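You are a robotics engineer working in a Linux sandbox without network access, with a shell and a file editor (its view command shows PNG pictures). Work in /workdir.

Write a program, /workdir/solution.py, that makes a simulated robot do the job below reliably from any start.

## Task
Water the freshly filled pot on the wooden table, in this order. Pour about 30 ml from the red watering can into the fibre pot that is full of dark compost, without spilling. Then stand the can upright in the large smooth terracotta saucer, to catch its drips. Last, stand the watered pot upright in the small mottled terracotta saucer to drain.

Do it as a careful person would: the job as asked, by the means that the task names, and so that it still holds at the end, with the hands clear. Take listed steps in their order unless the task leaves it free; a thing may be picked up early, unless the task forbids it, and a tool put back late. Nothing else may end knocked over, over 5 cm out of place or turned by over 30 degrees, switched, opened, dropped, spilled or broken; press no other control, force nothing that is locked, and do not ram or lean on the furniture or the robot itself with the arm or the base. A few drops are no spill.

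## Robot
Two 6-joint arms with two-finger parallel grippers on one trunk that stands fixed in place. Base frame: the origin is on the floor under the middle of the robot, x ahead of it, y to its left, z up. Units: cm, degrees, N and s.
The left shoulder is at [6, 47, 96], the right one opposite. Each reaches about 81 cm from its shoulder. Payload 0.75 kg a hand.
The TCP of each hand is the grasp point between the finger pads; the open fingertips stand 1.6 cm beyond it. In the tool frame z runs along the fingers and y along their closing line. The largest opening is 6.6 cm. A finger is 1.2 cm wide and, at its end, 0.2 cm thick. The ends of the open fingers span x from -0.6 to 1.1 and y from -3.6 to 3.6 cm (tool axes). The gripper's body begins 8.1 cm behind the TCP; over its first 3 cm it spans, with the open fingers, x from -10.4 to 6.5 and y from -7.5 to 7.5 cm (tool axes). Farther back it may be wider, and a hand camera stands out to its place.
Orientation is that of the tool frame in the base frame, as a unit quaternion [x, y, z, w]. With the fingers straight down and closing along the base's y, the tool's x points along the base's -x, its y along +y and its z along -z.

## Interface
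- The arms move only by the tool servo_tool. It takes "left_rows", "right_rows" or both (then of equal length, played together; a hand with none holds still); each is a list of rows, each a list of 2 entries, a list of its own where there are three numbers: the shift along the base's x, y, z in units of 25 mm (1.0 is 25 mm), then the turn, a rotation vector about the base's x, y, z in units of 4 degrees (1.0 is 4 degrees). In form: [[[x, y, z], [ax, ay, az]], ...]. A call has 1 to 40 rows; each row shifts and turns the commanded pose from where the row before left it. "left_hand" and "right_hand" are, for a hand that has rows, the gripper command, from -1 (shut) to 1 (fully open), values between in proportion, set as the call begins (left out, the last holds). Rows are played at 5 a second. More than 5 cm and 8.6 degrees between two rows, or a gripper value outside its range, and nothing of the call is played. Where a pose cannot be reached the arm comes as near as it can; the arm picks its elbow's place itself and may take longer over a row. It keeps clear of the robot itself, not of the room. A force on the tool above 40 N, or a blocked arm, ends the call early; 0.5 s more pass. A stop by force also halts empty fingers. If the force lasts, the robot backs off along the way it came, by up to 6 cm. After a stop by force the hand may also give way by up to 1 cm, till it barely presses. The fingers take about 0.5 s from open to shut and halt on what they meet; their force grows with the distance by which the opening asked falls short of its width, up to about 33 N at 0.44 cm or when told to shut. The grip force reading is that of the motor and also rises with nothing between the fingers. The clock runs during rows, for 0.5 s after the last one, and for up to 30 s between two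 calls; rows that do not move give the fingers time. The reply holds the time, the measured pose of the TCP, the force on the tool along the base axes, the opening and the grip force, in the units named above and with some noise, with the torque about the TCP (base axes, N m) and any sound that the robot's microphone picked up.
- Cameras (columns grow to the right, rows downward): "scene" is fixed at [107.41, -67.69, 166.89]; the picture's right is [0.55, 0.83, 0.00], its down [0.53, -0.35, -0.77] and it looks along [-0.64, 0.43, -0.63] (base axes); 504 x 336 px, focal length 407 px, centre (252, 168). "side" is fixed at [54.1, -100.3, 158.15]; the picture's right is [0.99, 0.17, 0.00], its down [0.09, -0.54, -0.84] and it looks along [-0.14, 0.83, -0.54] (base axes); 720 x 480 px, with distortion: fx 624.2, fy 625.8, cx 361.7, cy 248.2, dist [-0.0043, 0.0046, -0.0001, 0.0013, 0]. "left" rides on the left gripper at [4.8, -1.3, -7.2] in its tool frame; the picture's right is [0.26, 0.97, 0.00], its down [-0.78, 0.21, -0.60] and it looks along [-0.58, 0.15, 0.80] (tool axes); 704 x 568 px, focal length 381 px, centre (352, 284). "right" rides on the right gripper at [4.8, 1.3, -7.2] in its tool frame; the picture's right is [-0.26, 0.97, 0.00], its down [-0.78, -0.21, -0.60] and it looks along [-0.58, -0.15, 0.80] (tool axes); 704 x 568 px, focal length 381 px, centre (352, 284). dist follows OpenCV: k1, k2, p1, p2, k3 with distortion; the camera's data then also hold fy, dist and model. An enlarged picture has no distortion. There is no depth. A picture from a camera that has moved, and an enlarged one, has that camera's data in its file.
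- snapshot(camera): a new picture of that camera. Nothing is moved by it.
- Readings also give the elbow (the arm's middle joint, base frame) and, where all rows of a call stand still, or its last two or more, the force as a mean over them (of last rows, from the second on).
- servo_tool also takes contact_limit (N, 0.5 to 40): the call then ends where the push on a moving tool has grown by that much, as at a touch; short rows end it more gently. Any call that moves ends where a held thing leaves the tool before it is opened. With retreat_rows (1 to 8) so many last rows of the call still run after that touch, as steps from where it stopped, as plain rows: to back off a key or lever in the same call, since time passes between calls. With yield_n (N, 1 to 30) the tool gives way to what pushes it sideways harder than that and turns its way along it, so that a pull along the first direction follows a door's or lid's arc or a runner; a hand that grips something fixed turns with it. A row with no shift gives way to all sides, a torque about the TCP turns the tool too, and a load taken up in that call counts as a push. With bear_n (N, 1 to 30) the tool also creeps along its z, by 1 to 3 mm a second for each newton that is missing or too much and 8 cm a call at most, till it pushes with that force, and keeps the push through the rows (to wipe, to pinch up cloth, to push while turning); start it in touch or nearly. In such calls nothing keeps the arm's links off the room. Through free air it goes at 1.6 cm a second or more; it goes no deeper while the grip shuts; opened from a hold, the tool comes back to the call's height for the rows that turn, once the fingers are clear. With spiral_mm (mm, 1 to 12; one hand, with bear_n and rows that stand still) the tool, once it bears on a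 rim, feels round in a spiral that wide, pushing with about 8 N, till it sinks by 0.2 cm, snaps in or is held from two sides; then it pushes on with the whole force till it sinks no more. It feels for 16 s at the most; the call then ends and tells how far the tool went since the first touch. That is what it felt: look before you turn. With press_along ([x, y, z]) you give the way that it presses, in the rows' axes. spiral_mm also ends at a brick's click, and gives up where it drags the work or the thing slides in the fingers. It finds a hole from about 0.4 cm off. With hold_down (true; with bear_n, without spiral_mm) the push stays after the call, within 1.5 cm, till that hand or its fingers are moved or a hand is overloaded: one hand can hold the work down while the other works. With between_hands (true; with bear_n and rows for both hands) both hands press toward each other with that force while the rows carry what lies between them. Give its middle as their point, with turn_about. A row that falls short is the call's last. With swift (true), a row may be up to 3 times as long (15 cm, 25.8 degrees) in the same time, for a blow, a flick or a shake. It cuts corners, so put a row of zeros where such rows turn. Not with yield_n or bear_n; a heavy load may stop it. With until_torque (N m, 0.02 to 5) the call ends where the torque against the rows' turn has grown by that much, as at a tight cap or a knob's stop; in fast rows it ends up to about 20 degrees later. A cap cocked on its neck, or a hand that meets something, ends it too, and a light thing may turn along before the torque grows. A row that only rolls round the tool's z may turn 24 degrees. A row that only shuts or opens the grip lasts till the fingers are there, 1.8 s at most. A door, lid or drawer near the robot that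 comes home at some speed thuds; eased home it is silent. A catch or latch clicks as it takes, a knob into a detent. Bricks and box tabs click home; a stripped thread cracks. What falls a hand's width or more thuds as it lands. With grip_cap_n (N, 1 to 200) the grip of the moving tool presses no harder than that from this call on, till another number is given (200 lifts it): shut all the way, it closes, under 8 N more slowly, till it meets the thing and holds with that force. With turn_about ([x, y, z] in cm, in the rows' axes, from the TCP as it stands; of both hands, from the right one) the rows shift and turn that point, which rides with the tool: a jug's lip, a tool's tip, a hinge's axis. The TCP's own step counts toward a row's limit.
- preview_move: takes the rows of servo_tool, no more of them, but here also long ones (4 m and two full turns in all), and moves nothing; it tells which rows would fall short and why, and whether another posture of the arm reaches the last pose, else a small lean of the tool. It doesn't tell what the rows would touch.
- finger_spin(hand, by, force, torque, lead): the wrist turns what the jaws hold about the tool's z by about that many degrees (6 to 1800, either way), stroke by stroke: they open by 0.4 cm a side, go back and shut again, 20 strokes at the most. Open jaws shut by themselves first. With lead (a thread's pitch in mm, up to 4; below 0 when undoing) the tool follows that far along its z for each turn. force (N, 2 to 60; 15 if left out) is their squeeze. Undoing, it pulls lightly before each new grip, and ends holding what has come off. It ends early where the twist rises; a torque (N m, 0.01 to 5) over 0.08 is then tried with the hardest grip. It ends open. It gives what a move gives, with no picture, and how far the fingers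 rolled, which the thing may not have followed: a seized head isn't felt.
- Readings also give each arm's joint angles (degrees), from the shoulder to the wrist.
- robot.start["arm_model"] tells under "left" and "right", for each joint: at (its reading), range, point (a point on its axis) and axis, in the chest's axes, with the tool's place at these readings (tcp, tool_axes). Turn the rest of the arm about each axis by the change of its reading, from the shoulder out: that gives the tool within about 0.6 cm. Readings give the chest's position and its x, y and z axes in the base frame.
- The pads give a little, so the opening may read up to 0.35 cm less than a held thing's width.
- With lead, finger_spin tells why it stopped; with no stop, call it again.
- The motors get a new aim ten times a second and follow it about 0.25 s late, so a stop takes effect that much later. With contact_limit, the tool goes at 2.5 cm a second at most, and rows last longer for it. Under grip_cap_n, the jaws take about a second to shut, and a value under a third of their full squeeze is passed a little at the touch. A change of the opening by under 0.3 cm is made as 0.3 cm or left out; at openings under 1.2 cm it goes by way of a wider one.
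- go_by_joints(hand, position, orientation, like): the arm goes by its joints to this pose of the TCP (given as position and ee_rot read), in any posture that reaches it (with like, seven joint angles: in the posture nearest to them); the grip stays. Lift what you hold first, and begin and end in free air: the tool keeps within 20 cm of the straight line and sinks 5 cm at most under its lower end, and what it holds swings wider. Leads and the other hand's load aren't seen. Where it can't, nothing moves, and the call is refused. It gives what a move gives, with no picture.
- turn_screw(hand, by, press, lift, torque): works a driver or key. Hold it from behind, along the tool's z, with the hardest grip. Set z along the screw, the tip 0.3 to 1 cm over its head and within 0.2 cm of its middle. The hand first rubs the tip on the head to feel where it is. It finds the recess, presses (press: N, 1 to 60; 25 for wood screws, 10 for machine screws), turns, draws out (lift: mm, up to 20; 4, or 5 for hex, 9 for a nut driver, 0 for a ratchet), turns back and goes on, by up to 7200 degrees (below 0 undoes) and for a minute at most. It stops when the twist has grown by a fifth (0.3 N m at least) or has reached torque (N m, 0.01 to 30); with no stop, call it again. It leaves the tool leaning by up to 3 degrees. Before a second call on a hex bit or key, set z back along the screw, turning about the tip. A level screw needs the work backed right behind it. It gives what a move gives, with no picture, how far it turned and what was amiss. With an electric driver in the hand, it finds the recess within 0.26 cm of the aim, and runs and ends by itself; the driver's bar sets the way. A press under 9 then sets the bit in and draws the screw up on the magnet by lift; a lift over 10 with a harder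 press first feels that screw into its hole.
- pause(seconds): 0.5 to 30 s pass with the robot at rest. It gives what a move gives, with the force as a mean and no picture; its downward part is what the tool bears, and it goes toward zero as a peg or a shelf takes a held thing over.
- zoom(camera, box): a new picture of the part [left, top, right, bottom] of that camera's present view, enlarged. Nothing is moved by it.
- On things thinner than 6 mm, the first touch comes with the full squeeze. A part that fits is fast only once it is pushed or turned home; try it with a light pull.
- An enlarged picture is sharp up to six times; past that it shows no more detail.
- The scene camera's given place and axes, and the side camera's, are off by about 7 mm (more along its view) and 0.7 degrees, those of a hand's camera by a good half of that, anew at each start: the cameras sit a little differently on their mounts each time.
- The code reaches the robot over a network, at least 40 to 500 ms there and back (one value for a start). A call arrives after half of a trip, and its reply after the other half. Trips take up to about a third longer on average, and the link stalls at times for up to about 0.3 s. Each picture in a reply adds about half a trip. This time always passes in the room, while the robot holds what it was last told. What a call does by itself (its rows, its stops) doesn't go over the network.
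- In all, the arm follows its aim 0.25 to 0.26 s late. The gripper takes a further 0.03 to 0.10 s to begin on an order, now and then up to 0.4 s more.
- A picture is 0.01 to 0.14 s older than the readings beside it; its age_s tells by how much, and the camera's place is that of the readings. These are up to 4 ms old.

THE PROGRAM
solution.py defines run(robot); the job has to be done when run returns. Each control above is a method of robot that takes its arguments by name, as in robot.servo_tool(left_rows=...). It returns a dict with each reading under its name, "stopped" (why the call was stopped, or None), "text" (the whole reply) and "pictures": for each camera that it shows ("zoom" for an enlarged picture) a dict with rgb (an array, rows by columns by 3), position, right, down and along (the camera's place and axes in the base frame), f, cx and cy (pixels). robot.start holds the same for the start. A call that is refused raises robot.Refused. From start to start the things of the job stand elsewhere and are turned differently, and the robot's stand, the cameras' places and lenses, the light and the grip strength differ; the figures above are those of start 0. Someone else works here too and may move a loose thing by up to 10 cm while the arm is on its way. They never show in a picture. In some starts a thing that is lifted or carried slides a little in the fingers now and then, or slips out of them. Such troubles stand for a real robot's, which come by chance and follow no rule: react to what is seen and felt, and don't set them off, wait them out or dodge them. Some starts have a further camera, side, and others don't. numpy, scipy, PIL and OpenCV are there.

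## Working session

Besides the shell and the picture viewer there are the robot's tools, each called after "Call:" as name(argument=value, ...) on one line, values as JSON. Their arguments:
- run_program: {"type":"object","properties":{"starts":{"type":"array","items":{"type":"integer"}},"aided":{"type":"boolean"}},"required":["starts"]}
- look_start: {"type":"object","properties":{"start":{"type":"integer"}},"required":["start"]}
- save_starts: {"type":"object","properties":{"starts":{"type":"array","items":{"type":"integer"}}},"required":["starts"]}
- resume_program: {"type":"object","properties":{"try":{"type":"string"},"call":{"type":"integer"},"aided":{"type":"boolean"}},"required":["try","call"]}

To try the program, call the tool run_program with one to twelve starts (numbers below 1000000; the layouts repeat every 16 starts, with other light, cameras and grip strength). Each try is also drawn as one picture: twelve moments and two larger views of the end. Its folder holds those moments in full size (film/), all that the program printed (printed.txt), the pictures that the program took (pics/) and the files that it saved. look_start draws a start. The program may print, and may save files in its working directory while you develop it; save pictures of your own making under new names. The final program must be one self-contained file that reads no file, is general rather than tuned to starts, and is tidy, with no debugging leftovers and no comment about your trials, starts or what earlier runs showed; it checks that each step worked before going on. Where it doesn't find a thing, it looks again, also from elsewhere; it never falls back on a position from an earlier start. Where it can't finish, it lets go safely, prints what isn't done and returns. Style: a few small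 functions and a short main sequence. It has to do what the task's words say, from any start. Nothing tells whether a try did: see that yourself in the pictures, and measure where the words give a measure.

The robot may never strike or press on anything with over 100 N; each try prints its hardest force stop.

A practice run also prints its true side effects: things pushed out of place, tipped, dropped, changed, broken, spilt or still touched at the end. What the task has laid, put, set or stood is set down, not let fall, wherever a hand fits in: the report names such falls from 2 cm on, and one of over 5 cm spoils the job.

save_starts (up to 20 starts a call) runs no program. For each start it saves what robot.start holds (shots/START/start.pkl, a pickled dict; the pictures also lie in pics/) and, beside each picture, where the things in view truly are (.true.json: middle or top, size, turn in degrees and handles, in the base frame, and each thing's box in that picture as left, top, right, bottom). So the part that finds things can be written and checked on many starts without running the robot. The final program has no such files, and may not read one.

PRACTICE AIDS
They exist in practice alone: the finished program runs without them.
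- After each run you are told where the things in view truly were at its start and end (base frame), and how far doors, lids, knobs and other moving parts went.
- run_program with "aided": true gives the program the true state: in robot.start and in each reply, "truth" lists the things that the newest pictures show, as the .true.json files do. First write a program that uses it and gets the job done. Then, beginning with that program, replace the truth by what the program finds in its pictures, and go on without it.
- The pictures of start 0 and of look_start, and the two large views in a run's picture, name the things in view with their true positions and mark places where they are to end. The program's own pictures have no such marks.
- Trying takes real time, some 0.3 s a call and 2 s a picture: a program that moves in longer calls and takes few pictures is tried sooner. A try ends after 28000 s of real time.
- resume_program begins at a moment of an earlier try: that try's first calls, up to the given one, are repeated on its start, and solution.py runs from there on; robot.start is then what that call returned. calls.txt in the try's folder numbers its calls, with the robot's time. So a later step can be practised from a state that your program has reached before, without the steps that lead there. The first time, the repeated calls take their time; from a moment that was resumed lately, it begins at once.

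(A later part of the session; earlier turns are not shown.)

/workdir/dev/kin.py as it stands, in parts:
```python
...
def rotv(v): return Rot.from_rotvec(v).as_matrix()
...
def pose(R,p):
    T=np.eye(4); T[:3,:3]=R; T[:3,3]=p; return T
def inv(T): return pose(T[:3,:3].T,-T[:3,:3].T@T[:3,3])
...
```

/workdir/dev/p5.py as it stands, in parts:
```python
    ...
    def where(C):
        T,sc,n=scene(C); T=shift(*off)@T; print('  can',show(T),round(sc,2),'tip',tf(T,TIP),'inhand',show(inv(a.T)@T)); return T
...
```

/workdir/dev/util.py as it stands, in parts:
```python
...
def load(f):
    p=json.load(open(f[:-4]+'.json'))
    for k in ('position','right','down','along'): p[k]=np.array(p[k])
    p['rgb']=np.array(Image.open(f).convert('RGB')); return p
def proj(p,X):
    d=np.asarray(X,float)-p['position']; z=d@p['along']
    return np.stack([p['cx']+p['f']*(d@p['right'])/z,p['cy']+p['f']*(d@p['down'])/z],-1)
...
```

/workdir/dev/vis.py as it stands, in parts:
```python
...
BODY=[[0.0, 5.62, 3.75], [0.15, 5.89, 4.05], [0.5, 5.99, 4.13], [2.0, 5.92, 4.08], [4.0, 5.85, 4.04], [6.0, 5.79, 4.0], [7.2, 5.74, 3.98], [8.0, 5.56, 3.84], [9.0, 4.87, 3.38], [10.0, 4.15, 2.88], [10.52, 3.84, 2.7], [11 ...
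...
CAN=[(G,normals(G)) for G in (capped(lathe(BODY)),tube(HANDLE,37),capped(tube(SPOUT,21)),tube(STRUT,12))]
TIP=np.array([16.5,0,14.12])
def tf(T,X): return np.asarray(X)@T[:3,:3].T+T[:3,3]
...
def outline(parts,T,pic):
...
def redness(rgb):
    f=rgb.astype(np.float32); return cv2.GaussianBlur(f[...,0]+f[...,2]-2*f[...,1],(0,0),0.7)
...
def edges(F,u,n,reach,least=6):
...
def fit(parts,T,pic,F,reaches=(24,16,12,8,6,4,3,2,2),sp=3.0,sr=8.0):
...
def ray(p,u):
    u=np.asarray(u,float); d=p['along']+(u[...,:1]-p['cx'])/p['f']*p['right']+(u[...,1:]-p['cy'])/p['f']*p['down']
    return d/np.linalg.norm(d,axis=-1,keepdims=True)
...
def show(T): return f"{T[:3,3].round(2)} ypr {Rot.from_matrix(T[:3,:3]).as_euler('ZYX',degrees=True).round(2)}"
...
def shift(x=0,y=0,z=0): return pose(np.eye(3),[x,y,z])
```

```bash
cd /workdir; cat dev/vis.py dev/arm2.py
```

```text
import cv2
from scipy.interpolate import CubicSpline
from scipy.ndimage import map_coordinates
def rings(c,u,v,n=24):
    t=np.linspace(0,2*np.pi,n,endpoint=False)
    return c[:,None]+np.cos(t)[:,None]*u[:,None]+np.sin(t)[:,None]*v[:,None]
def tube(knots,n):
    k=np.array(knots,float); s=np.linspace(0,len(k)-1,n)
    sp=CubicSpline(np.arange(len(k)),k); q=sp(s); d=sp(s,1)[:,:2]; d/=np.linalg.norm(d,axis=1)[:,None]
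    z=np.zeros(n)
    return rings(np.c_[q[:,0],z,q[:,1]],np.c_[-d[:,1],z,d[:,0]]*q[:,2:3],np.c_[z,-q[:,3],z])
def lathe(k,n=48):
    k=np.array(k,float); z=np.zeros(len(k))
    return rings(np.c_[z,z,k[:,0]],np.c_[k[:,1],z,z],np.c_[z,k[:,-1],z],n)
def capped(G,e=0.03):
    c=G.mean(1); d0=unit(c[0]-c[1]); d1=unit(c[-1]-c[-2])
    def sh(g,c,d,f,h): return (c+(g-c)*f+d*h)[None]
    return np.concatenate([sh(G[0],c[0],d0,.9,e),sh(G[0],c[0],d0,.97,e),G,sh(G[-1],c[-1],d1,.97,e),sh(G[-1],c[-1],d1,.9,e)])
def normals(G):
    a=np.roll(G,-1,1)-np.roll(G,1,1); d=np.diff(G,axis=0); d/=np.linalg.norm(d,axis=2,keepdims=True)
    b=np.concatenate([d[:1],d[1:]+d[:-1],d[-1:]])
    N=np.cross(a,b); N/=np.linalg.norm(N,axis=2,keepdims=True)
    m=len(G)//2
    return N*np.sign(np.sum(N[m]*(G[m]-G[m].mean(0))))
BODY=[[0.0, 5.62, 3.75], [0.15, 5.89, 4.05], [0.5, 5.99, 4.13], [2.0, 5.92, 4.08], [4.0, 5.85, 4.04], [6.0, 5.79, 4.0], [7.2, 5.74, 3.98], [8.0, 5.56, 3.84], [9.0, 4.87, 3.38], [10.0, 4.15, 2.88], [10.52, 3.84, 2.7], [11.03, 3.71, 2.59], [11.16, 3.69, 2.58]]
HANDLE=[[3.38, 10.53, 0.45, 0.68], [2.69, 13.07, 0.5, 0.77], [1.38, 15.18, 0.51, 0.75], [-1.0, 16.02, 0.57, 0.72], [-3.68, 15.51, 0.53, 0.74], [-5.9, 13.63, 0.5, 0.78], [-7.36, 10.6, 0.51, 0.76], [-7.73, 7.19, 0.5, 0.77], [-7.03, 4.41, 0.52, 0.75], [-5.71, 2.31, 0.54, 0.76]]
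SPOUT=[[5.09, 2.94, 1.71, 1.32], [9.0, 5.61, 1.01, 0.91], [12.07, 8.54, 0.75, 0.72], [14.67, 11.69, 0.59, 0.59], [16.5, 14.12, 0.57, 0.56]]
STRUT=[[3.4, 10.56, 0.5, 0.23], [11.71, 9.37, 0.51, 0.23]]
CAN=[(G,normals(G)) for G in (capped(lathe(BODY)),tube(HANDLE,37),capped(tube(SPOUT,21)),tube(STRUT,12))]
TIP=np.array([16.5,0,14.12])
def tf(T,X): return np.asarray(X)@T[:3,:3].T+T[:3,3]
def render(parts,T,pic):
    m=np.zeros(pic['rgb'].shape[:2],np.uint8)
    for G,_ in parts:
        X=tf(T,G); front=((X-pic['position'])@pic['along']).min(1)>1
        u=((np.clip(proj(pic,X),-2e4,2e4)-.5)*8).round().astype(np.int32)
        for i in np.flatnonzero(front[1:]&front[:-1]):
            cv2.fillConvexPoly(m,cv2.convexHull(u[i:i+2].reshape(-1,2)),1,8,3)
    return m
def outline(parts,T,pic):
    eye=tf(inv(T),pic['position']); pts=[]
    for G,N in parts:
        s=np.sum(N*(G-eye),2); A=np.concatenate([G,N,s[...,None]],2)
        for a,b in ((A,np.roll(A,-1,1)),(A[:-1],A[1:])):
            k=a[...,6]*b[...,6]<0; a,b=a[k],b[k]; pts.append(a+(b-a)*(a[:,6:]/(a[:,6:]-b[:,6:])))
    pts=np.concatenate(pts); X=tf(T,pts[:,:3]); u=proj(pic,X); n=proj(pic,X+0.01*pts[:,3:6]@T[:3,:3].T)-u; n/=np.linalg.norm(n,axis=1)[:,None]
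    m=render(parts,T,pic); o=u+2.0*n; H,W=m.shape
    ok=(o[:,0]>4)&(o[:,0]<W-4)&(o[:,1]>4)&(o[:,1]<H-4)&((X-pic['position'])@pic['along']>1)
    ok[ok]=m[o[ok,1].astype(int),o[ok,0].astype(int)]==0
    return X[ok],u[ok],n[ok]
def redness(rgb):
    f=rgb.astype(np.float32); return cv2.GaussianBlur(f[...,0]+f[...,2]-2*f[...,1],(0,0),0.7)
def red_mask(rgb):
    r=cv2.GaussianBlur(rgb.astype(np.float32),(0,0),0.7)+4; return (np.log(r[...,0]*r[...,2]/r[...,1]**2)>0.65)
def edges(F,u,n,reach,least=6):
    s=np.arange(-reach-1,reach+1.01,0.5)
    p=u[:,None]+s[None,:,None]*n[:,None]-.5
    v=map_coordinates(F,[p[...,1],p[...,0]],order=1,mode='nearest')
    g=(v[:,:-4]-v[:,4:])/2; s=s[2:-2]
    k=np.argmax(g*np.exp(-.5*(s/reach)**2),1); kk=np.clip(k,1,len(s)-2); r=np.arange(len(k))
    a,b,c=g[r,kk-1],g[r,kk],g[r,kk+1]
    d=s[kk]+.5*np.clip(.5*(a-c)/np.minimum(a-2*b+c,-1e-6),-1,1)
    return d,(b>least)&(k==kk)
def fit(parts,T,pic,F,reaches=(24,16,12,8,6,4,3,2,2),sp=3.0,sr=8.0):
    T0=T.copy()
    for reach in reaches:
        X,u,n=outline(parts,T,pic); d,ok=edges(F,u,n,reach); c=X.mean(0)
        G=np.stack([np.sum((proj(pic,X+1e-3*e)-u)*n,1)/1e-3 for e in np.eye(3)],1)
        A=np.c_[G,np.cross(X-T[:3,3],G)]; w=ok/(1+(d/(reach*.3))**2)/(reach*.5)**2
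        pr=np.r_[[1/sp**2]*3,[1/np.radians(sr)**2]*3]; e=np.r_[T0[:3,3]-T[:3,3],logr(T0[:3,:3]@T[:3,:3].T)]
        s=np.linalg.solve(A.T@(A*w[:,None])+np.diag(pr),A.T@(w*d)+pr*e)
        T=pose(rotv(s[3:])@T[:3,:3],T[:3,3]+s[:3])
    return T,np.mean(ok&(abs(d)<1)),len(d)
def swing_onto(parts,T,pic,seg,pad=70):
    m=render(parts,T,pic).astype(np.float32)[::2,::2]; seg=seg.astype(np.float32)[::2,::2]; pad//=2
    res=cv2.matchTemplate(np.pad(seg,pad),m,cv2.TM_CCORR); dy,dx=2*(np.array(np.unravel_index(res.argmax(),res.shape))-pad)
    v,u=np.nonzero(m); c=2*np.array([u.mean(),v.mean()])
    a,b=ray(pic,c),ray(pic,c+[dx,dy]); R=rotv(np.cross(a,b))
    return pose(R,pic['position']-R@pic['position'])@T
def ray(p,u):
    u=np.asarray(u,float); d=p['along']+(u[...,:1]-p['cx'])/p['f']*p['right']+(u[...,1:]-p['cy'])/p['f']*p['down']
    return d/np.linalg.norm(d,axis=-1,keepdims=True)
def see_can(T,pic):
    return fit(CAN,swing_onto(CAN,T,pic,red_mask(pic['rgb'])),pic,redness(pic['rgb']))
def truth_can(r):
    t=thing(r,'watering')
    return pose(rotv([0,0,np.radians(t['yaw'])]),np.array(t['centre'])-[0,0,8.3])@pose(rotv([0,0,np.pi]),[4.35,0,0])
def show(T): return f"{T[:3,3].round(2)} ypr {Rot.from_matrix(T[:3,:3]).as_euler('ZYX',degrees=True).round(2)}"
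HS=CubicSpline(np.arange(len(HANDLE)),np.array(HANDLE)[:,:2])
def grasp(s,side,flip,lean=0.,down=0.):
    """tool pose in the can frame"""
    p=HS(s); t=-unit(HS(s,1)); t=np.array([t[0],0,t[1]]); n=np.array([-t[2],0,t[0]])
    z=np.array([0,side,0.]); y=n*flip
    R=tool_rot(z,y); R=rotv(t*np.radians(-down)*side)@rotv(n*np.radians(-lean)*side)@R
    return pose(R,[p[0],0,p[1]])
def all_ik(k,T):
    """closed-form postures, elbow up"""
    w=T[:3,3]-20*T[:3,2]-k.point[1]; sg=np.sign(k.axis[0][2])
    az=np.arctan2(w[1],w[0]); r=np.hypot(w[0],w[1]); d=np.hypot(r,w[2]); a=np.hypot(5.955,30); b=30; off=np.arctan2(5.955,30)
    c=(d*d-a*a-b*b)/(2*a*b)
    if c>=1: return []
    bend=np.arccos(c); q2=np.arctan2(r,w[2])-np.arctan2(b*np.sin(bend),a+b*np.cos(bend))-off; q3=bend+off
    M=(rotv([0,0,az])@rotv([0,q2+q3,0])).T@T[:3,:3]
    out=[]
    for s in (1,-1):
        q5=s*np.arccos(np.clip(M[2,2],-1,1)); q4=np.arctan2(s*M[1,2],s*M[0,2]); q6=np.arctan2(s*M[2,1],-s*M[2,0])
        q=np.degrees([sg*az,q2,q3,sg*q4,q5,sg*q6])
        if np.all(q>k.range[:,0]) and np.all(q<k.range[:,1]): out.append(q)
    return out
def seven(q): return [float(v) for v in np.insert(q,2,0)]
def joints_to(arm,T,q):
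    arm.r=arm.robot.go_by_joints(hand=arm.hand,position=T[:3,3].tolist(),orientation=Rot.from_matrix(T[:3,:3]).as_quat().tolist(),like=seven(q)); arm.cmd=T.copy()
    return arm.r
def shift(x=0,y=0,z=0): return pose(np.eye(3),[x,y,z])
SAG=np.array([0,.185,.10,.5,.4,.4]); RUB=np.array([0,.095,.07,.05,.05,.05]); STICK=np.array([.11,.36,.18,.15,.15,.12])
YIELD=np.array([0,.45,.2,1.,1.,1.])
class Arm:
    def __init__(s,robot,hand):
        s.robot=robot;s.hand=hand;s.r=robot.start;s.cmd=measured(s.r,hand); s.k=Kin(s.r,hand)
        s.aim=s.q; s.way=np.zeros(6); s.trim=np.zeros(6); s.load=(0,np.zeros(3))
    @property
    def T(s): return measured(s.r,s.hand)
    @property
    def q(s): return np.array(s.r[s.hand+'_joint angles'])[REAL]
    def near(s,T,q=None):
        q=s.aim if q is None else q
        qs=all_ik(s.k,T)
        return min(qs,key=lambda x:abs(x-q).max()) if qs else None
    def lead(s,q):
        T,ax,pt=s.k.fk(q,True)
        def tq(m,p,last): return m*.0981*np.einsum('ij,ij->i',ax,np.cross(p-pt,[0,0,-1.]))*(np.arange(6)<=last)
        own=tq(.8,pt[1]+.67*(pt[2]-pt[1]),1)+tq(.7,(pt[2]+pt[4])/2,2)+tq(.9,pt[4]+9*T[:3,2],4)
        ld=tq(s.load[0],tf(T,s.load[1]),5)
        return -SAG*own-YIELD*ld+s.way*(STICK+RUB*abs(own+ld))+s.trim
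    def play(s,qs,still=1,grip=None,**kw):
        rows=[]
        for q in qs:
            d=q-s.aim; s.way=np.where(abs(d)>.02,np.sign(d),s.way); s.aim=q
            T=s.k.fk(q+s.lead(q)); rows+=rows_between(s.cmd,T,4.9,8.5); s.cmd=T
        rows+=[[[0,0,0],[0,0,0]]]*still
        if grip is not None: kw[s.hand+'_hand']=grip
        for i in range(0,len(rows),40):
            s.r=s.robot.servo_tool(**{s.hand+'_rows':rows[i:i+40]},**kw)
            why=s.r['stopped'] or [v for k,v in s.r.items() if 'out of reach' in k]
            if why: raise RuntimeError(str(why))
        return s.r
    def line(s,T,step=1.5,turn=4.0,about=(0,0,0)):
        A=s.k.fk(s.aim)@shift(*about); B=T@shift(*about); dp=B[:3,3]-A[:3,3]; dr=logr(B[:3,:3]@A[:3,:3].T)
        n=max(1,int(np.ceil(max(np.linalg.norm(dp)/step,np.degrees(np.linalg.norm(dr))/turn)))); q=s.aim; qs=[]
        for f in np.arange(1,n+1)/n:
            q=s.near(pose(rotv(dr*f)@A[:3,:3],A[:3,3]+dp*f)@shift(*-np.array(about)),q); qs.append(q)
        return qs
    def go(s,T,step=1.5,turn=4.0,about=(0,0,0),**kw): return s.play(s.line(T,step,turn,about),**kw)
    def swing(s,q,step=5.0,**kw):
        n=max(1,int(np.ceil((abs(q-s.aim)*[2,2,2,1,1,1]).max()/step)))
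        return s.play([s.aim+(q-s.aim)*f for f in np.arange(1,n+1)/n],**kw)
    def jump(s,q):
        s.way=np.sign(q-s.aim); s.aim=q; s.trim[:]=0; qc=q+s.lead(q); joints_to(s,s.k.fk(qc),qc)
    def err(s):
        T=s.T; D=s.k.fk(s.aim); return (T[:3,3]-D[:3,3]).round(2), np.degrees(logr(T[:3,:3]@D[:3,:3].T)).round(2)
    def settle(s,tol=.2,n=3):
        for _ in range(n):
            if np.linalg.norm(s.err()[0])<tol: break
            e=s.aim-s.q; big=abs(e)>np.array([.1,.12,.15,.4,.4,.4]); s.trim+=e*big; s.way=np.where(big,np.sign(e),s.way)
            s.play([s.aim])
CAM={'left':pose(tool_rot([-0.58,0.15,0.80],[-0.78,0.21,-0.60]),[4.8,-1.3,-7.2]),'right':pose(tool_rot([-0.58,-0.15,0.80],[-0.78,-0.21,-0.60]),[4.8,1.3,-7.2])}
def view_poses(arm,target,dist,az,el):
    d=np.array([np.cos(np.radians(az))*np.cos(np.radians(el)),np.sin(np.radians(az))*np.cos(np.radians(el)),-np.sin(np.radians(el))])
    for roll in range(0,360,15):
        T=pose(tool_rot(d,[0,0,1])@rotv([0,0,np.radians(roll)]),target-dist*d)@inv(CAM[arm.hand])
        for q in all_ik(arm.k,T): yield roll,T,q
def can_pose(tip,az,tilt):
    R=rotv([0,0,np.radians(az)])@rotv([0,np.radians(tilt),0]); return pose(R,tip-R@TIP)
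HAND=np.array([[0,0,0,1.5],[0,0,-3,3],[0,0,-6,3.5],[0,5.5,-9.6,2.6],[0,-5.5,-9.6,2.6],[0,0,-10,3.5],[4.3,0,-9.3,2.7],[-4.5,0,-10.5,2.5],[-8,0,-10.3,3.0],[0,0,-14.5,3.8],[0,0,-19.5,4]])
OPEN=np.array([[0,3.4,0,1.6],[0,-3.4,0,1.6],[0,4.3,-4.5,2.2],[0,-4.3,-4.5,2.2]])
CANBALLS=np.array([[-2.3,0,3.5,4.6],[2.3,0,3.5,4.6],[0,0,8,4.6],[-6.5,0,7,2.5],[-6,0,12,2.3],[-2,0,14.5,2.3],[2,0,13.5,2.3],[8.5,0,6,2.6],[11.5,0,8.5,1.8],[14,0,11,1.6],[16,0,13.5,1.3]])
def balls(T,B): return np.c_[tf(T,B[:,:3]),B[:,3]]
def arm_balls(k,q,opened=True):
    T,_,pt=k.fk(q,True); f=np.linspace(0,1,6)[:-1,None]
    return np.vstack([balls(T,np.vstack([HAND,OPEN]) if opened else HAND),np.c_[pt[2]+(pt[4]-pt[2])*f,np.full(5,3.5)]])
def gap(A,B): return (np.linalg.norm(A[:,None,:3]-B[None,:,:3],axis=2)-A[:,None,3]-B[None,:,3]).min()
def sight(eye,pts,B):
    d=pts-eye; L=np.linalg.norm(d,axis=1)[:,None]; d=d/L; c=B[:,:3]-eye; t=np.clip(d@c.T,0,L)
    return (np.linalg.norm(d[:,None]*t[...,None]-c,axis=2)-B[:,3]).min(1)
def free_map(hand):
    m=np.ones((568,704),np.uint8); m[[0,-1]]=0; m[:,[0,-1]]=0
    cv2.fillPoly(m,[np.array([(0,190),(226,170),(230,205),(40,568),(0,568)]),np.array([(468,232),(453,265),(508,568),(704,568),(704,375)])],0)
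    return cv2.distanceTransform(m if hand=='left' else m[:,::-1].copy(),cv2.DIST_L2,3)
def plan_view(arm,eyes,pts,others,blockers=None,seed=0):
    rng=np.random.default_rng(seed); free=free_map(arm.hand); best=None
    for eye,cost0 in eyes:
        if blockers is not None: cost0=cost0+np.clip(1-sight(eye,pts,blockers),0,2).mean()*6
        d=pts-eye; d=unit((d/np.linalg.norm(d,axis=1)[:,None]).mean(0))
        for _ in range(12):
            R=tool_rot(d,rng.normal(size=3))@rotv([rng.uniform(-.35,.15),rng.normal(0,.08),0]); T=pose(R,eye)@inv(CAM[arm.hand])
            c=(pts-eye)@R; u=np.clip(381*c[:,:2]/c[:,2:]+[352,284],0,[703,567]).astype(int)
            cost=cost0+np.clip(1-free[u[:,1],u[:,0]]/45,0,1).mean()*8
            if best and cost>best[0]: continue
            for q in all_ik(arm.k,T):
                if q[2]<28 or abs(q[4])<15 or min((q-arm.k.range[:,0]).min(),(arm.k.range[:,1]-q).min())<6: continue
                B=arm_balls(arm.k,q); g=gap(B,others)
                if g<2.5 or (B[:,2]-B[:,3]).min()<96: continue
                c2=cost+abs(q-arm.aim).max()/200+max(0,5-g)*.3+(q[4]*arm.aim[4]<0)*.3
                if best is None or c2<best[0]: best=(c2,q,eye,u,g)
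    return best
def level_eyes(C,n=500,seed=0):
    rng=np.random.default_rng(seed)
    for _ in range(n):
        lat,fwd,d=rng.choice([-1,1])*rng.uniform(24,42),rng.uniform(-20,15),rng.uniform(18,34)
        v=unit([np.tan(np.radians(fwd)),np.tan(np.radians(lat)),1])
        yield tf(C,v*d+[0,0,11.1]),((abs(lat)-32)/8)**2+((fwd+0)/15)**2+(d-18)/16
```

```bash
cd /workdir; cat dev/p5.py dev/p7.py dev/p8.py dev/util.py dev/mkres.py dev/mont.py; cat runs/014_start3/calls.txt | tail -50; ls runs/014_start3 runs/014_start3/pics | head -120; nproc; free -g
```

```text
np.set_printoptions(suppress=True,linewidth=200,precision=2)
def run(robot):
    s=robot.start; a=Arm(robot,'right'); k=a.k; b=Arm(robot,'left')
    C=truth_can(s); print('true',show(C)); pot=np.array(thing(s,'filled')['centre'])+[0,0,2.95]
    def scene(C): 
        p=zoom_on(robot,'scene',s['pictures']['scene'],tf(C,[4,0,8]),13)['pictures']['zoom']; return see_can(C,p)
    off=C[:3,3]-scene(C)[0][:3,3]; print('scene off',off)
    best=[(abs(q[3])+abs(q[5]),side,q) for side in (1,-1) for q in all_ik(k,C@grasp(3.7,side,side))]
    _,side,q=min(best,key=lambda b:b[0]); g=grasp(3.7,side,side); print(side,q)
    P=shift(z=8)@C@g@shift(z=-14)
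    a.jump(a.near(P,q)); print(a.q,a.aim)
    def look(tag):
        r=robot.snapshot(camera='right'); p=r['pictures']['right']
        T,sc,n=see_can(C,p); print(tag,'t',a.r['time'],'err',*a.err(),'seen',show(T),round(sc,2),n)
        return T
    a.go(C@g@shift(z=-12)); E=look('12')
    a.go(E@g@shift(z=-5)); a.settle(); E=look('5')
    a.play([],grip=0.15,still=3); print(a.r['right_grip_width'])
    a.go(E@g@shift(z=0.3),step=.7); print(a.err()); a.settle(); look('0')
    zoom_on(robot,'scene',s['pictures']['scene'],tf(C,[0,0,14]),7)
    r=a.play([],still=5,grip=-1); print(r['right_grip_width'],r['right_grasp_force'],a.err()); print(thing(r,'watering'))
    a.load=(0.35,tf(inv(g),[0.5,0,3.5]))
    r=a.go(shift(z=4)@k.fk(a.aim),step=.7); print(a.err(),a.q-a.aim,r['right_grip_width']); a.settle();print(a.err(),a.trim); print(thing(a.r,'watering'))
    def where(C):
        T,sc,n=scene(C); T=shift(*off)@T; print('  can',show(T),round(sc,2),'tip',tf(T,TIP),'inhand',show(inv(a.T)@T)); return T
    C=where(shift(z=4)@C); H=inv(C)@a.T
    robot.snapshot(camera='right')
    az=0 if side==1 else 110
    tip=pot+[0,0,11.5]
    a.go(can_pose(tip,az,0)@H); print(a.err(),a.q-a.aim); a.settle()
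    C=where(a.T@inv(H)); H=inv(C)@a.T
    vs=[(abs(q[3])+abs(q[5])*.3,roll,T,q) for roll,T,q in view_poses(b,pot+[0,0,2],22,-60,25) if T[2,3]>97]
    _,roll,T,q=min(vs,key=lambda v:v[0]); print(roll,q,T[:3,3]); b.jump(q)
    for tilt,h in ((12,8),(24,4.5)):
        a.go(can_pose(pot+[0,0,h],az,tilt)@H,step=.7,turn=1.5); print(a.err(),a.q-a.aim); a.settle()
        C=where(a.T@inv(H)); H=inv(C)@a.T
    a.go(can_pose(pot+[0,0,4.5],az,24)@H,step=.7,turn=1.5);a.settle(); C=where(a.T@inv(H))
    robot.snapshot(camera='left');robot.snapshot(camera='right')
    pickle.dump((a.aim,a.way,a.trim,a.load,a.cmd,H,off,b.aim,b.cmd),open('state.pkl','wb'))
np.set_printoptions(suppress=True,linewidth=200,precision=2)
def run(robot):
    s=robot.start; s['arm_model']=START['arm_model']
    for k_,v in LAST.items(): s.setdefault(k_,v)
    a=Arm(robot,'right'); k=a.k; b=Arm(robot,'left')
    a.aim,a.way,a.trim,a.load,a.cmd,H,off,b.aim,b.cmd=STATE
    pot=np.array([58.7,5.4,92.4])
    def shots(tag):
        r=robot.zoom(camera='left',box=[280,200,480,400]); print(tag,a.r['time'],a.err(),a.r.get('sound'),[k for k in a.r if 'sound' in k or 'hear' in k])
    for tilt in (33,34,35,36,37,38,39):
        a.go(can_pose(pot+[0,0,3.5],0,tilt)@H,step=.7,turn=1); shots(tilt)
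    for i in range(3):
        a.r=robot.pause(seconds=.5); shots('hold')
    robot.zoom(camera='scene',box=[255,130,345,190])
    print([l for l in a.r['text'].split('\n') if not l.startswith(('left_','right_'))])
    a.go(can_pose(pot+[0,0,4.5],0,24)@H,step=.7,turn=2); shots(24)
    print(thing(a.r,'filled'),thing(a.r,'watering'))
np.set_printoptions(suppress=True,linewidth=200,precision=2)
def run(robot):
    s=robot.start; s['arm_model']=START['arm_model']
    for k_,v in LAST.items(): s.setdefault(k_,v)
    a=Arm(robot,'right'); k=a.k; b=Arm(robot,'left')
    a.aim,a.way,a.trim,a.load,a.cmd,H,off,b.aim,b.cmd=STATE
    pot=np.array([58.7,5.4,92.4]); az=-15; tip=pot+[1.5,-2.5,3.5]
    C=can_pose(tip,az,33); qa=a.near(C@H); print(qa)
    t=np.linspace(0,2*np.pi,8,endpoint=False)
    pts=np.vstack([tf(C,np.c_[3.7*np.cos(t),2.6*np.sin(t),11.1+0*t]),tf(C,[TIP,[9,0,5.6],[0,4,1],[0,-4,1]]),pot+np.c_[3*np.cos(t),3*np.sin(t),0*t][::2]])
    R=arm_balls(k,qa,False)
    v=plan_view(b,level_eyes(C),pts,np.vstack([R,balls(C,CANBALLS)]),R); print(v[:3],v[4],tf(inv(C),v[2]))
    b.go(shift(0,6,8)@b.k.fk(b.aim))
    a.go(can_pose(tip+[0,0,1],az,28)@H,step=.7,turn=2); a.settle()
    b.jump(v[1]); a.r=b.r
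    p=robot.snapshot(camera='left')['pictures']['left']
    E,sc,n=see_can(a.T@inv(H),p); print(show(E),sc,n)
    pickle.dump((a.aim,a.way,a.trim,a.load,a.cmd,H,(E,{k:v for k,v in p.items() if k!='rgb'}),b.aim,b.cmd),open('state.pkl','wb'))
    def shots(tag):
        zoom_on(robot,'left',p,tf(E,[1,0,10]),7); print(tag,a.r['time'],a.err())
    shots(28)
    for tilt in (33,38):
        a.go(can_pose(tip,az,tilt)@H,step=.7,turn=2); shots(tilt)
    for i in range(5):
        a.r=robot.pause(seconds=1); shots('hold')
    robot.snapshot(camera='left')
    a.go(can_pose(tip+[0,0,1],az,28)@H,step=.7,turn=3); shots(28)
    a.r=robot.pause(seconds=2); shots('hold')
import json,glob,pickle,os,numpy as np,cv2
from PIL import Image
from kin import *
def load(f):
    p=json.load(open(f[:-4]+'.json'))
    for k in ('position','right','down','along'): p[k]=np.array(p[k])
    p['rgb']=np.array(Image.open(f).convert('RGB')); return p
def proj(p,X):
    d=np.asarray(X,float)-p['position']; z=d@p['along']
    return np.stack([p['cx']+p['f']*(d@p['right'])/z,p['cy']+p['f']*(d@p['down'])/z],-1)
def true_can(tr):
    t=[t for t in tr if 'watering' in t['name']][0]
    return pose(rotv([0,0,np.radians(t['yaw'])]),np.array(t['centre'])-[0,0,8.3])
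import sys,pickle,base64
run,start,prog=sys.argv[1:4]
st=pickle.load(open(f'shots/{start}/start.pkl','rb'))
out=''.join(open(f'dev/{n}.py').read() for n in ('kin','base','vis','arm2'))
last={k:v for k,v in st.items() if k not in('pictures','text')}
out+='import base64\nSTATE=pickle.loads(base64.b64decode(%r))\nSTART=LAST=pickle.loads(base64.b64decode(%r))\n'%(base64.b64encode(open(f'runs/{run}/state.pkl','rb').read()),base64.b64encode(pickle.dumps(last)))
open('solution.py','w').write(out+open(f'dev/{prog}.py').read())
import sys
from PIL import Image, ImageDraw
def mont(files,out,cols=3,w=500,labels=True):
    ims=[Image.open(f).convert('RGB') for f in files]
    ims=[im.resize((w,int(im.height*w/im.width)),Image.LANCZOS) for im in ims]
    h=max(im.height for im in ims); rows=(len(ims)+cols-1)//cols
    W=Image.new('RGB',(w*cols,h*rows))
    for i,im in enumerate(ims):
        if labels: ImageDraw.Draw(im).text((3,3),'/'.join(files[i].split('/')[-3:]).replace('/pics',''),fill=(255,255,0))
        W.paste(im,((i%cols)*w,(i//cols)*h))
    W.save(out)
if __name__=='__main__':
    mont(sys.argv[4:],sys.argv[1],int(sys.argv[2]),int(sys.argv[3]))
5 8.0 s servo_tool
6 8.1 s snapshot
7 9.6 s servo_tool
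8 12.0 s servo_tool
9 12.0 s snapshot
10 12.2 s zoom
11 14.0 s servo_tool
12 16.2 s servo_tool
13 17.4 s servo_tool
14 17.4 s zoom
15 17.6 s snapshot
16 23.0 s servo_tool
17 24.0 s servo_tool
18 24.1 s zoom
19 26.4 s go_by_joints
20 28.8 s servo_tool
21 29.8 s servo_tool
22 30.8 s servo_tool
23 31.9 s servo_tool
24 31.9 s zoom
25 34.4 s servo_tool
26 35.3 s servo_tool
27 36.3 s servo_tool
28 36.4 s zoom
29 37.8 s servo_tool
30 40.6 s servo_tool
31 43.0 s servo_tool
32 44.0 s servo_tool
33 45.7 s go_by_joints
34 45.7 s snapshot
35 45.9 s zoom
36 47.3 s servo_tool
37 47.4 s zoom
38 48.8 s servo_tool
39 48.9 s zoom
40 50.5 s pause
41 50.5 s zoom
42 52.2 s pause
43 52.2 s zoom
44 53.9 s pause
45 53.9 s zoom
46 55.5 s pause
47 55.6 s zoom
48 57.2 s pause
49 57.3 s zoom
50 57.4 s snapshot
51 59.1 s servo_tool
52 59.1 s zoom
53 61.7 s pause
54 61.8 s zoom
runs/014_start3:
calls.txt
film
film.png
pics
printed.txt
solution.py
state.pkl

runs/014_start3/pics:
043_left.json
043_left.png
044_zoom.json
044_zoom.png
046_zoom.json
046_zoom.png
049_zoom.json
049_zoom.png
051_zoom.json
051_zoom.png
053_zoom.json
053_zoom.png
056_zoom.json
056_zoom.png
058_zoom.json
058_zoom.png
060_zoom.json
060_zoom.png
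061_left.json
061_left.png
064_zoom.json
064_zoom.png
066_zoom.json
066_zoom.png
2
               total        used        free      shared  buff/cache   available
Mem:               3           0           3           0           0           3
Swap:              0           0           0
```

View /workdir/start0/pics/000_scene.png

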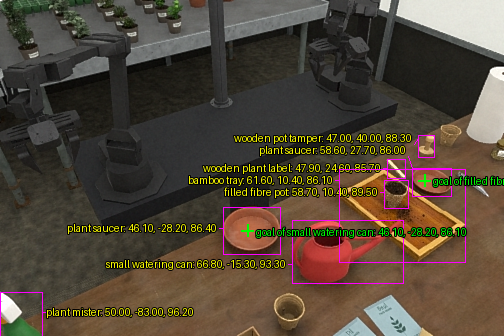

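```bash
cd /workdir; python3 dev/mont.py my/a.png 3 600 runs/014_start3/pics/043_left.png runs/014_start3/pics/044_zoom.png runs/014_start3/pics/046_zoom.png runs/014_start3/pics/053_zoom.png runs/014_start3/pics/060_zoom.png runs/014_start3/pics/066_zoom.png; cat runs/014_start3/printed.txt; cat runs/014_start3/pics/044_zoom.json
```

```text
[ 46.99  28.64  81.76 -49.61 -29.26 149.44]
(np.float64(0.9675163969213662), array([  37.41,   34.96,   34.95,   -3.49,   86.28, -137.4 ]), array([ 54.87,  15.88, 117.09])) 4.790479575910267 [-2.17 11.15 27.26]
[40.07  9.32 91.86] ypr [-15.27  26.13   3.9 ] 0.898989898989899 198
28 45.7 (array([-0.09, -0.04,  0.09]), array([ 0.22, -0.22, -0.09]))
33 47.3 (array([-0.1 , -0.05, -0.  ]), array([-0.22, -0.25,  0.24]))
38 48.8 (array([-0.13, -0.02, -0.02]), array([-0.1 , -0.27,  0.24]))
hold 50.5 (array([-0.09, -0.02,  0.02]), array([-0.13, -0.34,  0.16]))
hold 52.2 (array([-0.07,  0.  ,  0.08]), array([-0.12, -0.26,  0.08]))
hold 53.9 (array([-0.04,  0.01,  0.1 ]), array([ 0.03, -0.29,  0.06]))
hold 55.5 (array([-0.02,  0.01,  0.11]), array([ 0.03, -0.29,  0.06]))
hold 57.2 (array([ 0.03, -0.01,  0.12]), array([ 0.03, -0.29,  0.06]))
28 59.1 (array([-0.25, -0.02,  0.26]), array([0.32, 0.08, 0.42]))
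hold 61.7 (array([-0.3 , -0.03,  0.28]), array([0.32, 0.08, 0.42]))
{"position": [54.93, 15.91, 117.21], "right": [0.296, -0.9023, 0.3132], "down": [-0.9248, -0.1887, 0.3305], "along": [-0.2391, -0.3875, -0.8903], "f": 840.7, "cx": 369.0, "cy": 71.2, "age_s": 0.034}
```

View /workdir/my/a.png

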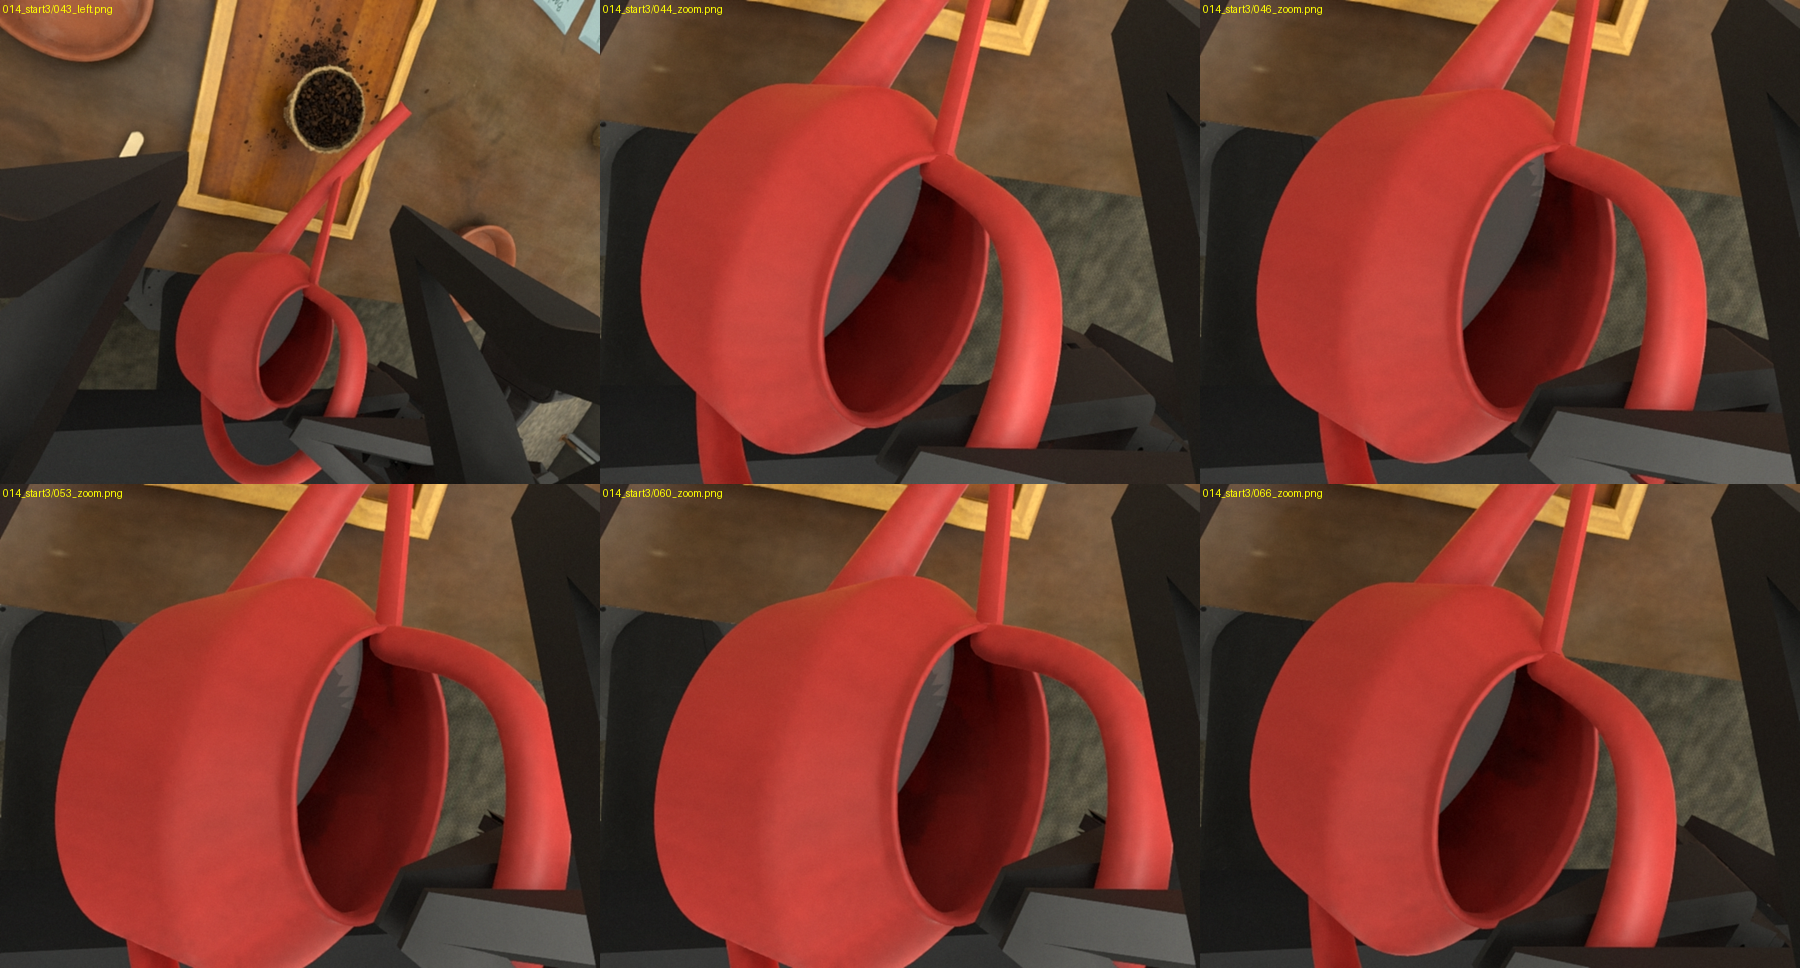

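```bash
cd /workdir; cat > dev/lev.py <<'EOF'
WALL=np.array(BODY)[2:]-[0,.15,.15]
def inside(X):
    """>0 outside the inner wall"""
    return np.hypot(X[...,0]/np.interp(X[...,2],WALL[:,0],WALL[:,1]),X[...,1]/np.interp(X[...,2],WALL[:,0],WALL[:,2]))-1
def cells():
    g=np.stack(np.meshgrid(np.arange(-5.9,6,.2),np.arange(-4.1,4.2,.2),np.arange(.3,10,.2),indexing='ij'),-1).reshape(-1,3)
    return g[inside(g)<0]
CELLS=cells()
def volume(up,h): return .008*np.clip((h-CELLS@up)/.2+.5,0,1).sum()
def waterline(T,pic):
    rgb=cv2.GaussianBlur(pic['rgb'].astype(np.float32),(0,0),1.0)
    t=np.linspace(0,2*np.pi,60); m=np.zeros(rgb.shape[:2],np.uint8)
    cv2.fillPoly(m,[proj(pic,tf(T,np.c_[3.2*np.cos(t),2.15*np.sin(t),11.1+0*t])).round().astype(np.int32)],1)
    G=rgb[...,1]+rgb[...,2]; R=rgb[...,0]
    grey=(G>1.4*R)&(m>0)
    if grey.sum()<50: return None
    n,lab,st,_=cv2.connectedComponentsWithStats(grey.astype(np.uint8)); grey=lab==1+st[1:,4].argmax()
    c=max(cv2.findContours(grey.astype(np.uint8),cv2.RETR_EXTERNAL,cv2.CHAIN_APPROX_NONE)[0],key=len)[:,0]
    nn=np.roll(c,-4,0)-np.roll(c,4,0); nn=np.c_[-nn[:,1],nn[:,0]].astype(float); nn/=np.linalg.norm(nn,axis=1)[:,None]+1e-9
    k=cv2.erode(m,np.ones((7,7)))[c[:,1],c[:,0]]>0; u=c[k]+.5; nn=nn[k]
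    d,ok=edges(G,u,nn,3,2); u=(u+d[:,None]*nn)[ok]
    eye=tf(inv(T),pic['position']); D=ray(pic,u)@T[:3,:3]
    a=(11.1-eye[2])/D[:,2]; b=a+20
    for _ in range(20):
        s=(a+b)/2; out=inside(eye+s[:,None]*D)>0; a,b=np.where(out,a,s),np.where(out,s,b)
    return eye+a[:,None]*D,u
EOF
cat > dev/t6.py <<'EOF'
import sys; sys.path.insert(0,'dev')
exec(''.join(open(f'dev/{n}.py').read() for n in ('kin','base','vis','arm2','lev')))
from util import load
import glob
np.set_printoptions(suppress=True,linewidth=200,precision=2)
E=pose(Rot.from_euler('ZYX',[-15.27,26.13,3.9],degrees=True).as_matrix(),[40.07,9.32,91.86])
tip=tf(E,TIP); ims=[]
for f,tilt,dz in [('043_left',0,0),('044_zoom',0,0),('046_zoom',5,-1)]+[(f'0{i}_zoom',10,-1) for i in (49,51,53,56,58,60)]+[('061_left',10,-1),('064_zoom',0,0),('066_zoom',0,0)]:
    p=load(f'runs/014_start3/pics/{f}.png')
    T=shift(z=dz)@E@shift(*TIP)@pose(rotv([0,np.radians(tilt),0]),[0,0,0])@shift(*-TIP)
    T,sc,n=fit(CAN,T,p,redness(p['rgb']))
    X,u=waterline(T,p); up=T[2,:3]; h=X@up
    w=np.linalg.lstsq(np.c_[X[:,:2],np.ones(len(X))],h,rcond=None)[0]
    print(f,show(T),round(sc,2),n,len(X),'h %.3f sd %.3f'%(np.median(h),h.std()),'V %.1f'%volume(up,np.median(h)),w,X.mean(0),np.ptp(X,axis=0))
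    im=p['rgb'].copy()
    for a in u: cv2.circle(im,tuple(a.astype(int)),1,(0,255,0),-1)
    for a in outline(CAN,T,p)[1]: cv2.circle(im,tuple(a.astype(int)),1,(0,255,255),-1)
    t=np.linspace(0,2*np.pi,60)
    for a in proj(p,tf(T,np.c_[3.69*np.cos(t),2.58*np.sin(t),11.16+0*t])): cv2.circle(im,tuple(a.astype(int)),1,(255,255,0),-1)
    cv2.imwrite(f'my/l_{f}.png',im[...,::-1])
EOF
python3 dev/t6.py; python3 dev/mont.py my/a.png 3 704 my/l_044_zoom.png my/l_053_zoom.png my/l_066_zoom.png
```

```text
043_left [40.07  9.32 91.86] ypr [-15.27  26.13   3.9 ] 0.9 198 75 h 3.369 sd 0.022 V 252.9 [ 0.01 -0.03  3.25] [ 0.79 -3.66  4.4 ] [5.76 0.87 2.79]
044_zoom [40.09  9.3  91.87] ypr [-15.19  25.95   3.79] 0.83 112 179 h 3.351 sd 0.019 V 251.1 [ 0.01 -0.02  3.28] [ 0.75 -3.64  4.34] [6.24 0.97 3.01]
046_zoom [39.76  8.76 92.63] ypr [-14.53  31.2    3.81] 0.8 122 179 h 3.136 sd 0.021 V 246.0 [ 0.01 -0.    3.1 ] [ 1.48 -3.55  4.81] [5.64 1.29 3.39]
049_zoom [39.73  8.84 94.46] ypr [-14.93  36.27   4.  ] 0.83 112 178 h 2.947 sd 0.008 V 245.3 [ 0.01 -0.03  2.83] [ 2.08 -3.43  5.43] [4.85 1.5  3.46]
051_zoom [39.79  8.85 94.51] ypr [-14.91  36.24   4.03] 0.8 116 171 h 2.796 sd 0.014 V 232.9 [ 0.02 -0.03  2.65] [ 2.16 -3.42  5.3 ] [4.65 1.49 3.35]
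053_zoom [39.8   8.89 94.54] ypr [-14.96  36.25   4.07] 0.81 113 162 h 2.635 sd 0.012 V 220.1 [ 0.02 -0.04  2.45] [ 2.2  -3.43  5.14] [4.42 1.43 3.16]
056_zoom [39.83  8.91 94.56] ypr [-14.96  36.26   4.08] 0.81 113 154 h 2.493 sd 0.012 V 209.0 [ 0.02 -0.05  2.29] [ 2.26 -3.42  5.  ] [4.21 1.39 3.02]
058_zoom [39.85  8.92 94.58] ypr [-14.99  36.27   4.09] 0.79 112 144 h 2.355 sd 0.011 V 198.4 [ 0.02 -0.04  2.15] [ 2.32 -3.42  4.88] [3.93 1.33 2.85]
060_zoom [39.87  8.92 94.59] ypr [-14.98  36.27   4.09] 0.81 115 135 h 2.231 sd 0.010 V 189.0 [ 0.03 -0.06  1.95] [ 2.36 -3.43  4.75] [3.69 1.26 2.64]
061_left [39.84  8.92 94.56] ypr [-14.93  36.39   4.29] 0.82 198 50 h 2.239 sd 0.016 V 190.1 [ 0.02 -0.06  1.98] [ 2.4  -3.44  4.82] [2.99 1.03 2.16]
064_zoom [39.65  8.92 92.07] ypr [-14.11  26.87   4.22] 0.75 114 136 h 2.469 sd 0.010 V 183.8 [ 0.01 -0.02  2.38] [ 0.93 -3.72  3.52] [4.8  0.72 2.41]
066_zoom [39.58  8.88 92.12] ypr [-14.07  26.96   4.17] 0.81 114 137 h 2.475 sd 0.015 V 184.3 [ 0.01 -0.02  2.4 ] [ 0.93 -3.72  3.53] [4.83 0.73 2.46]
```

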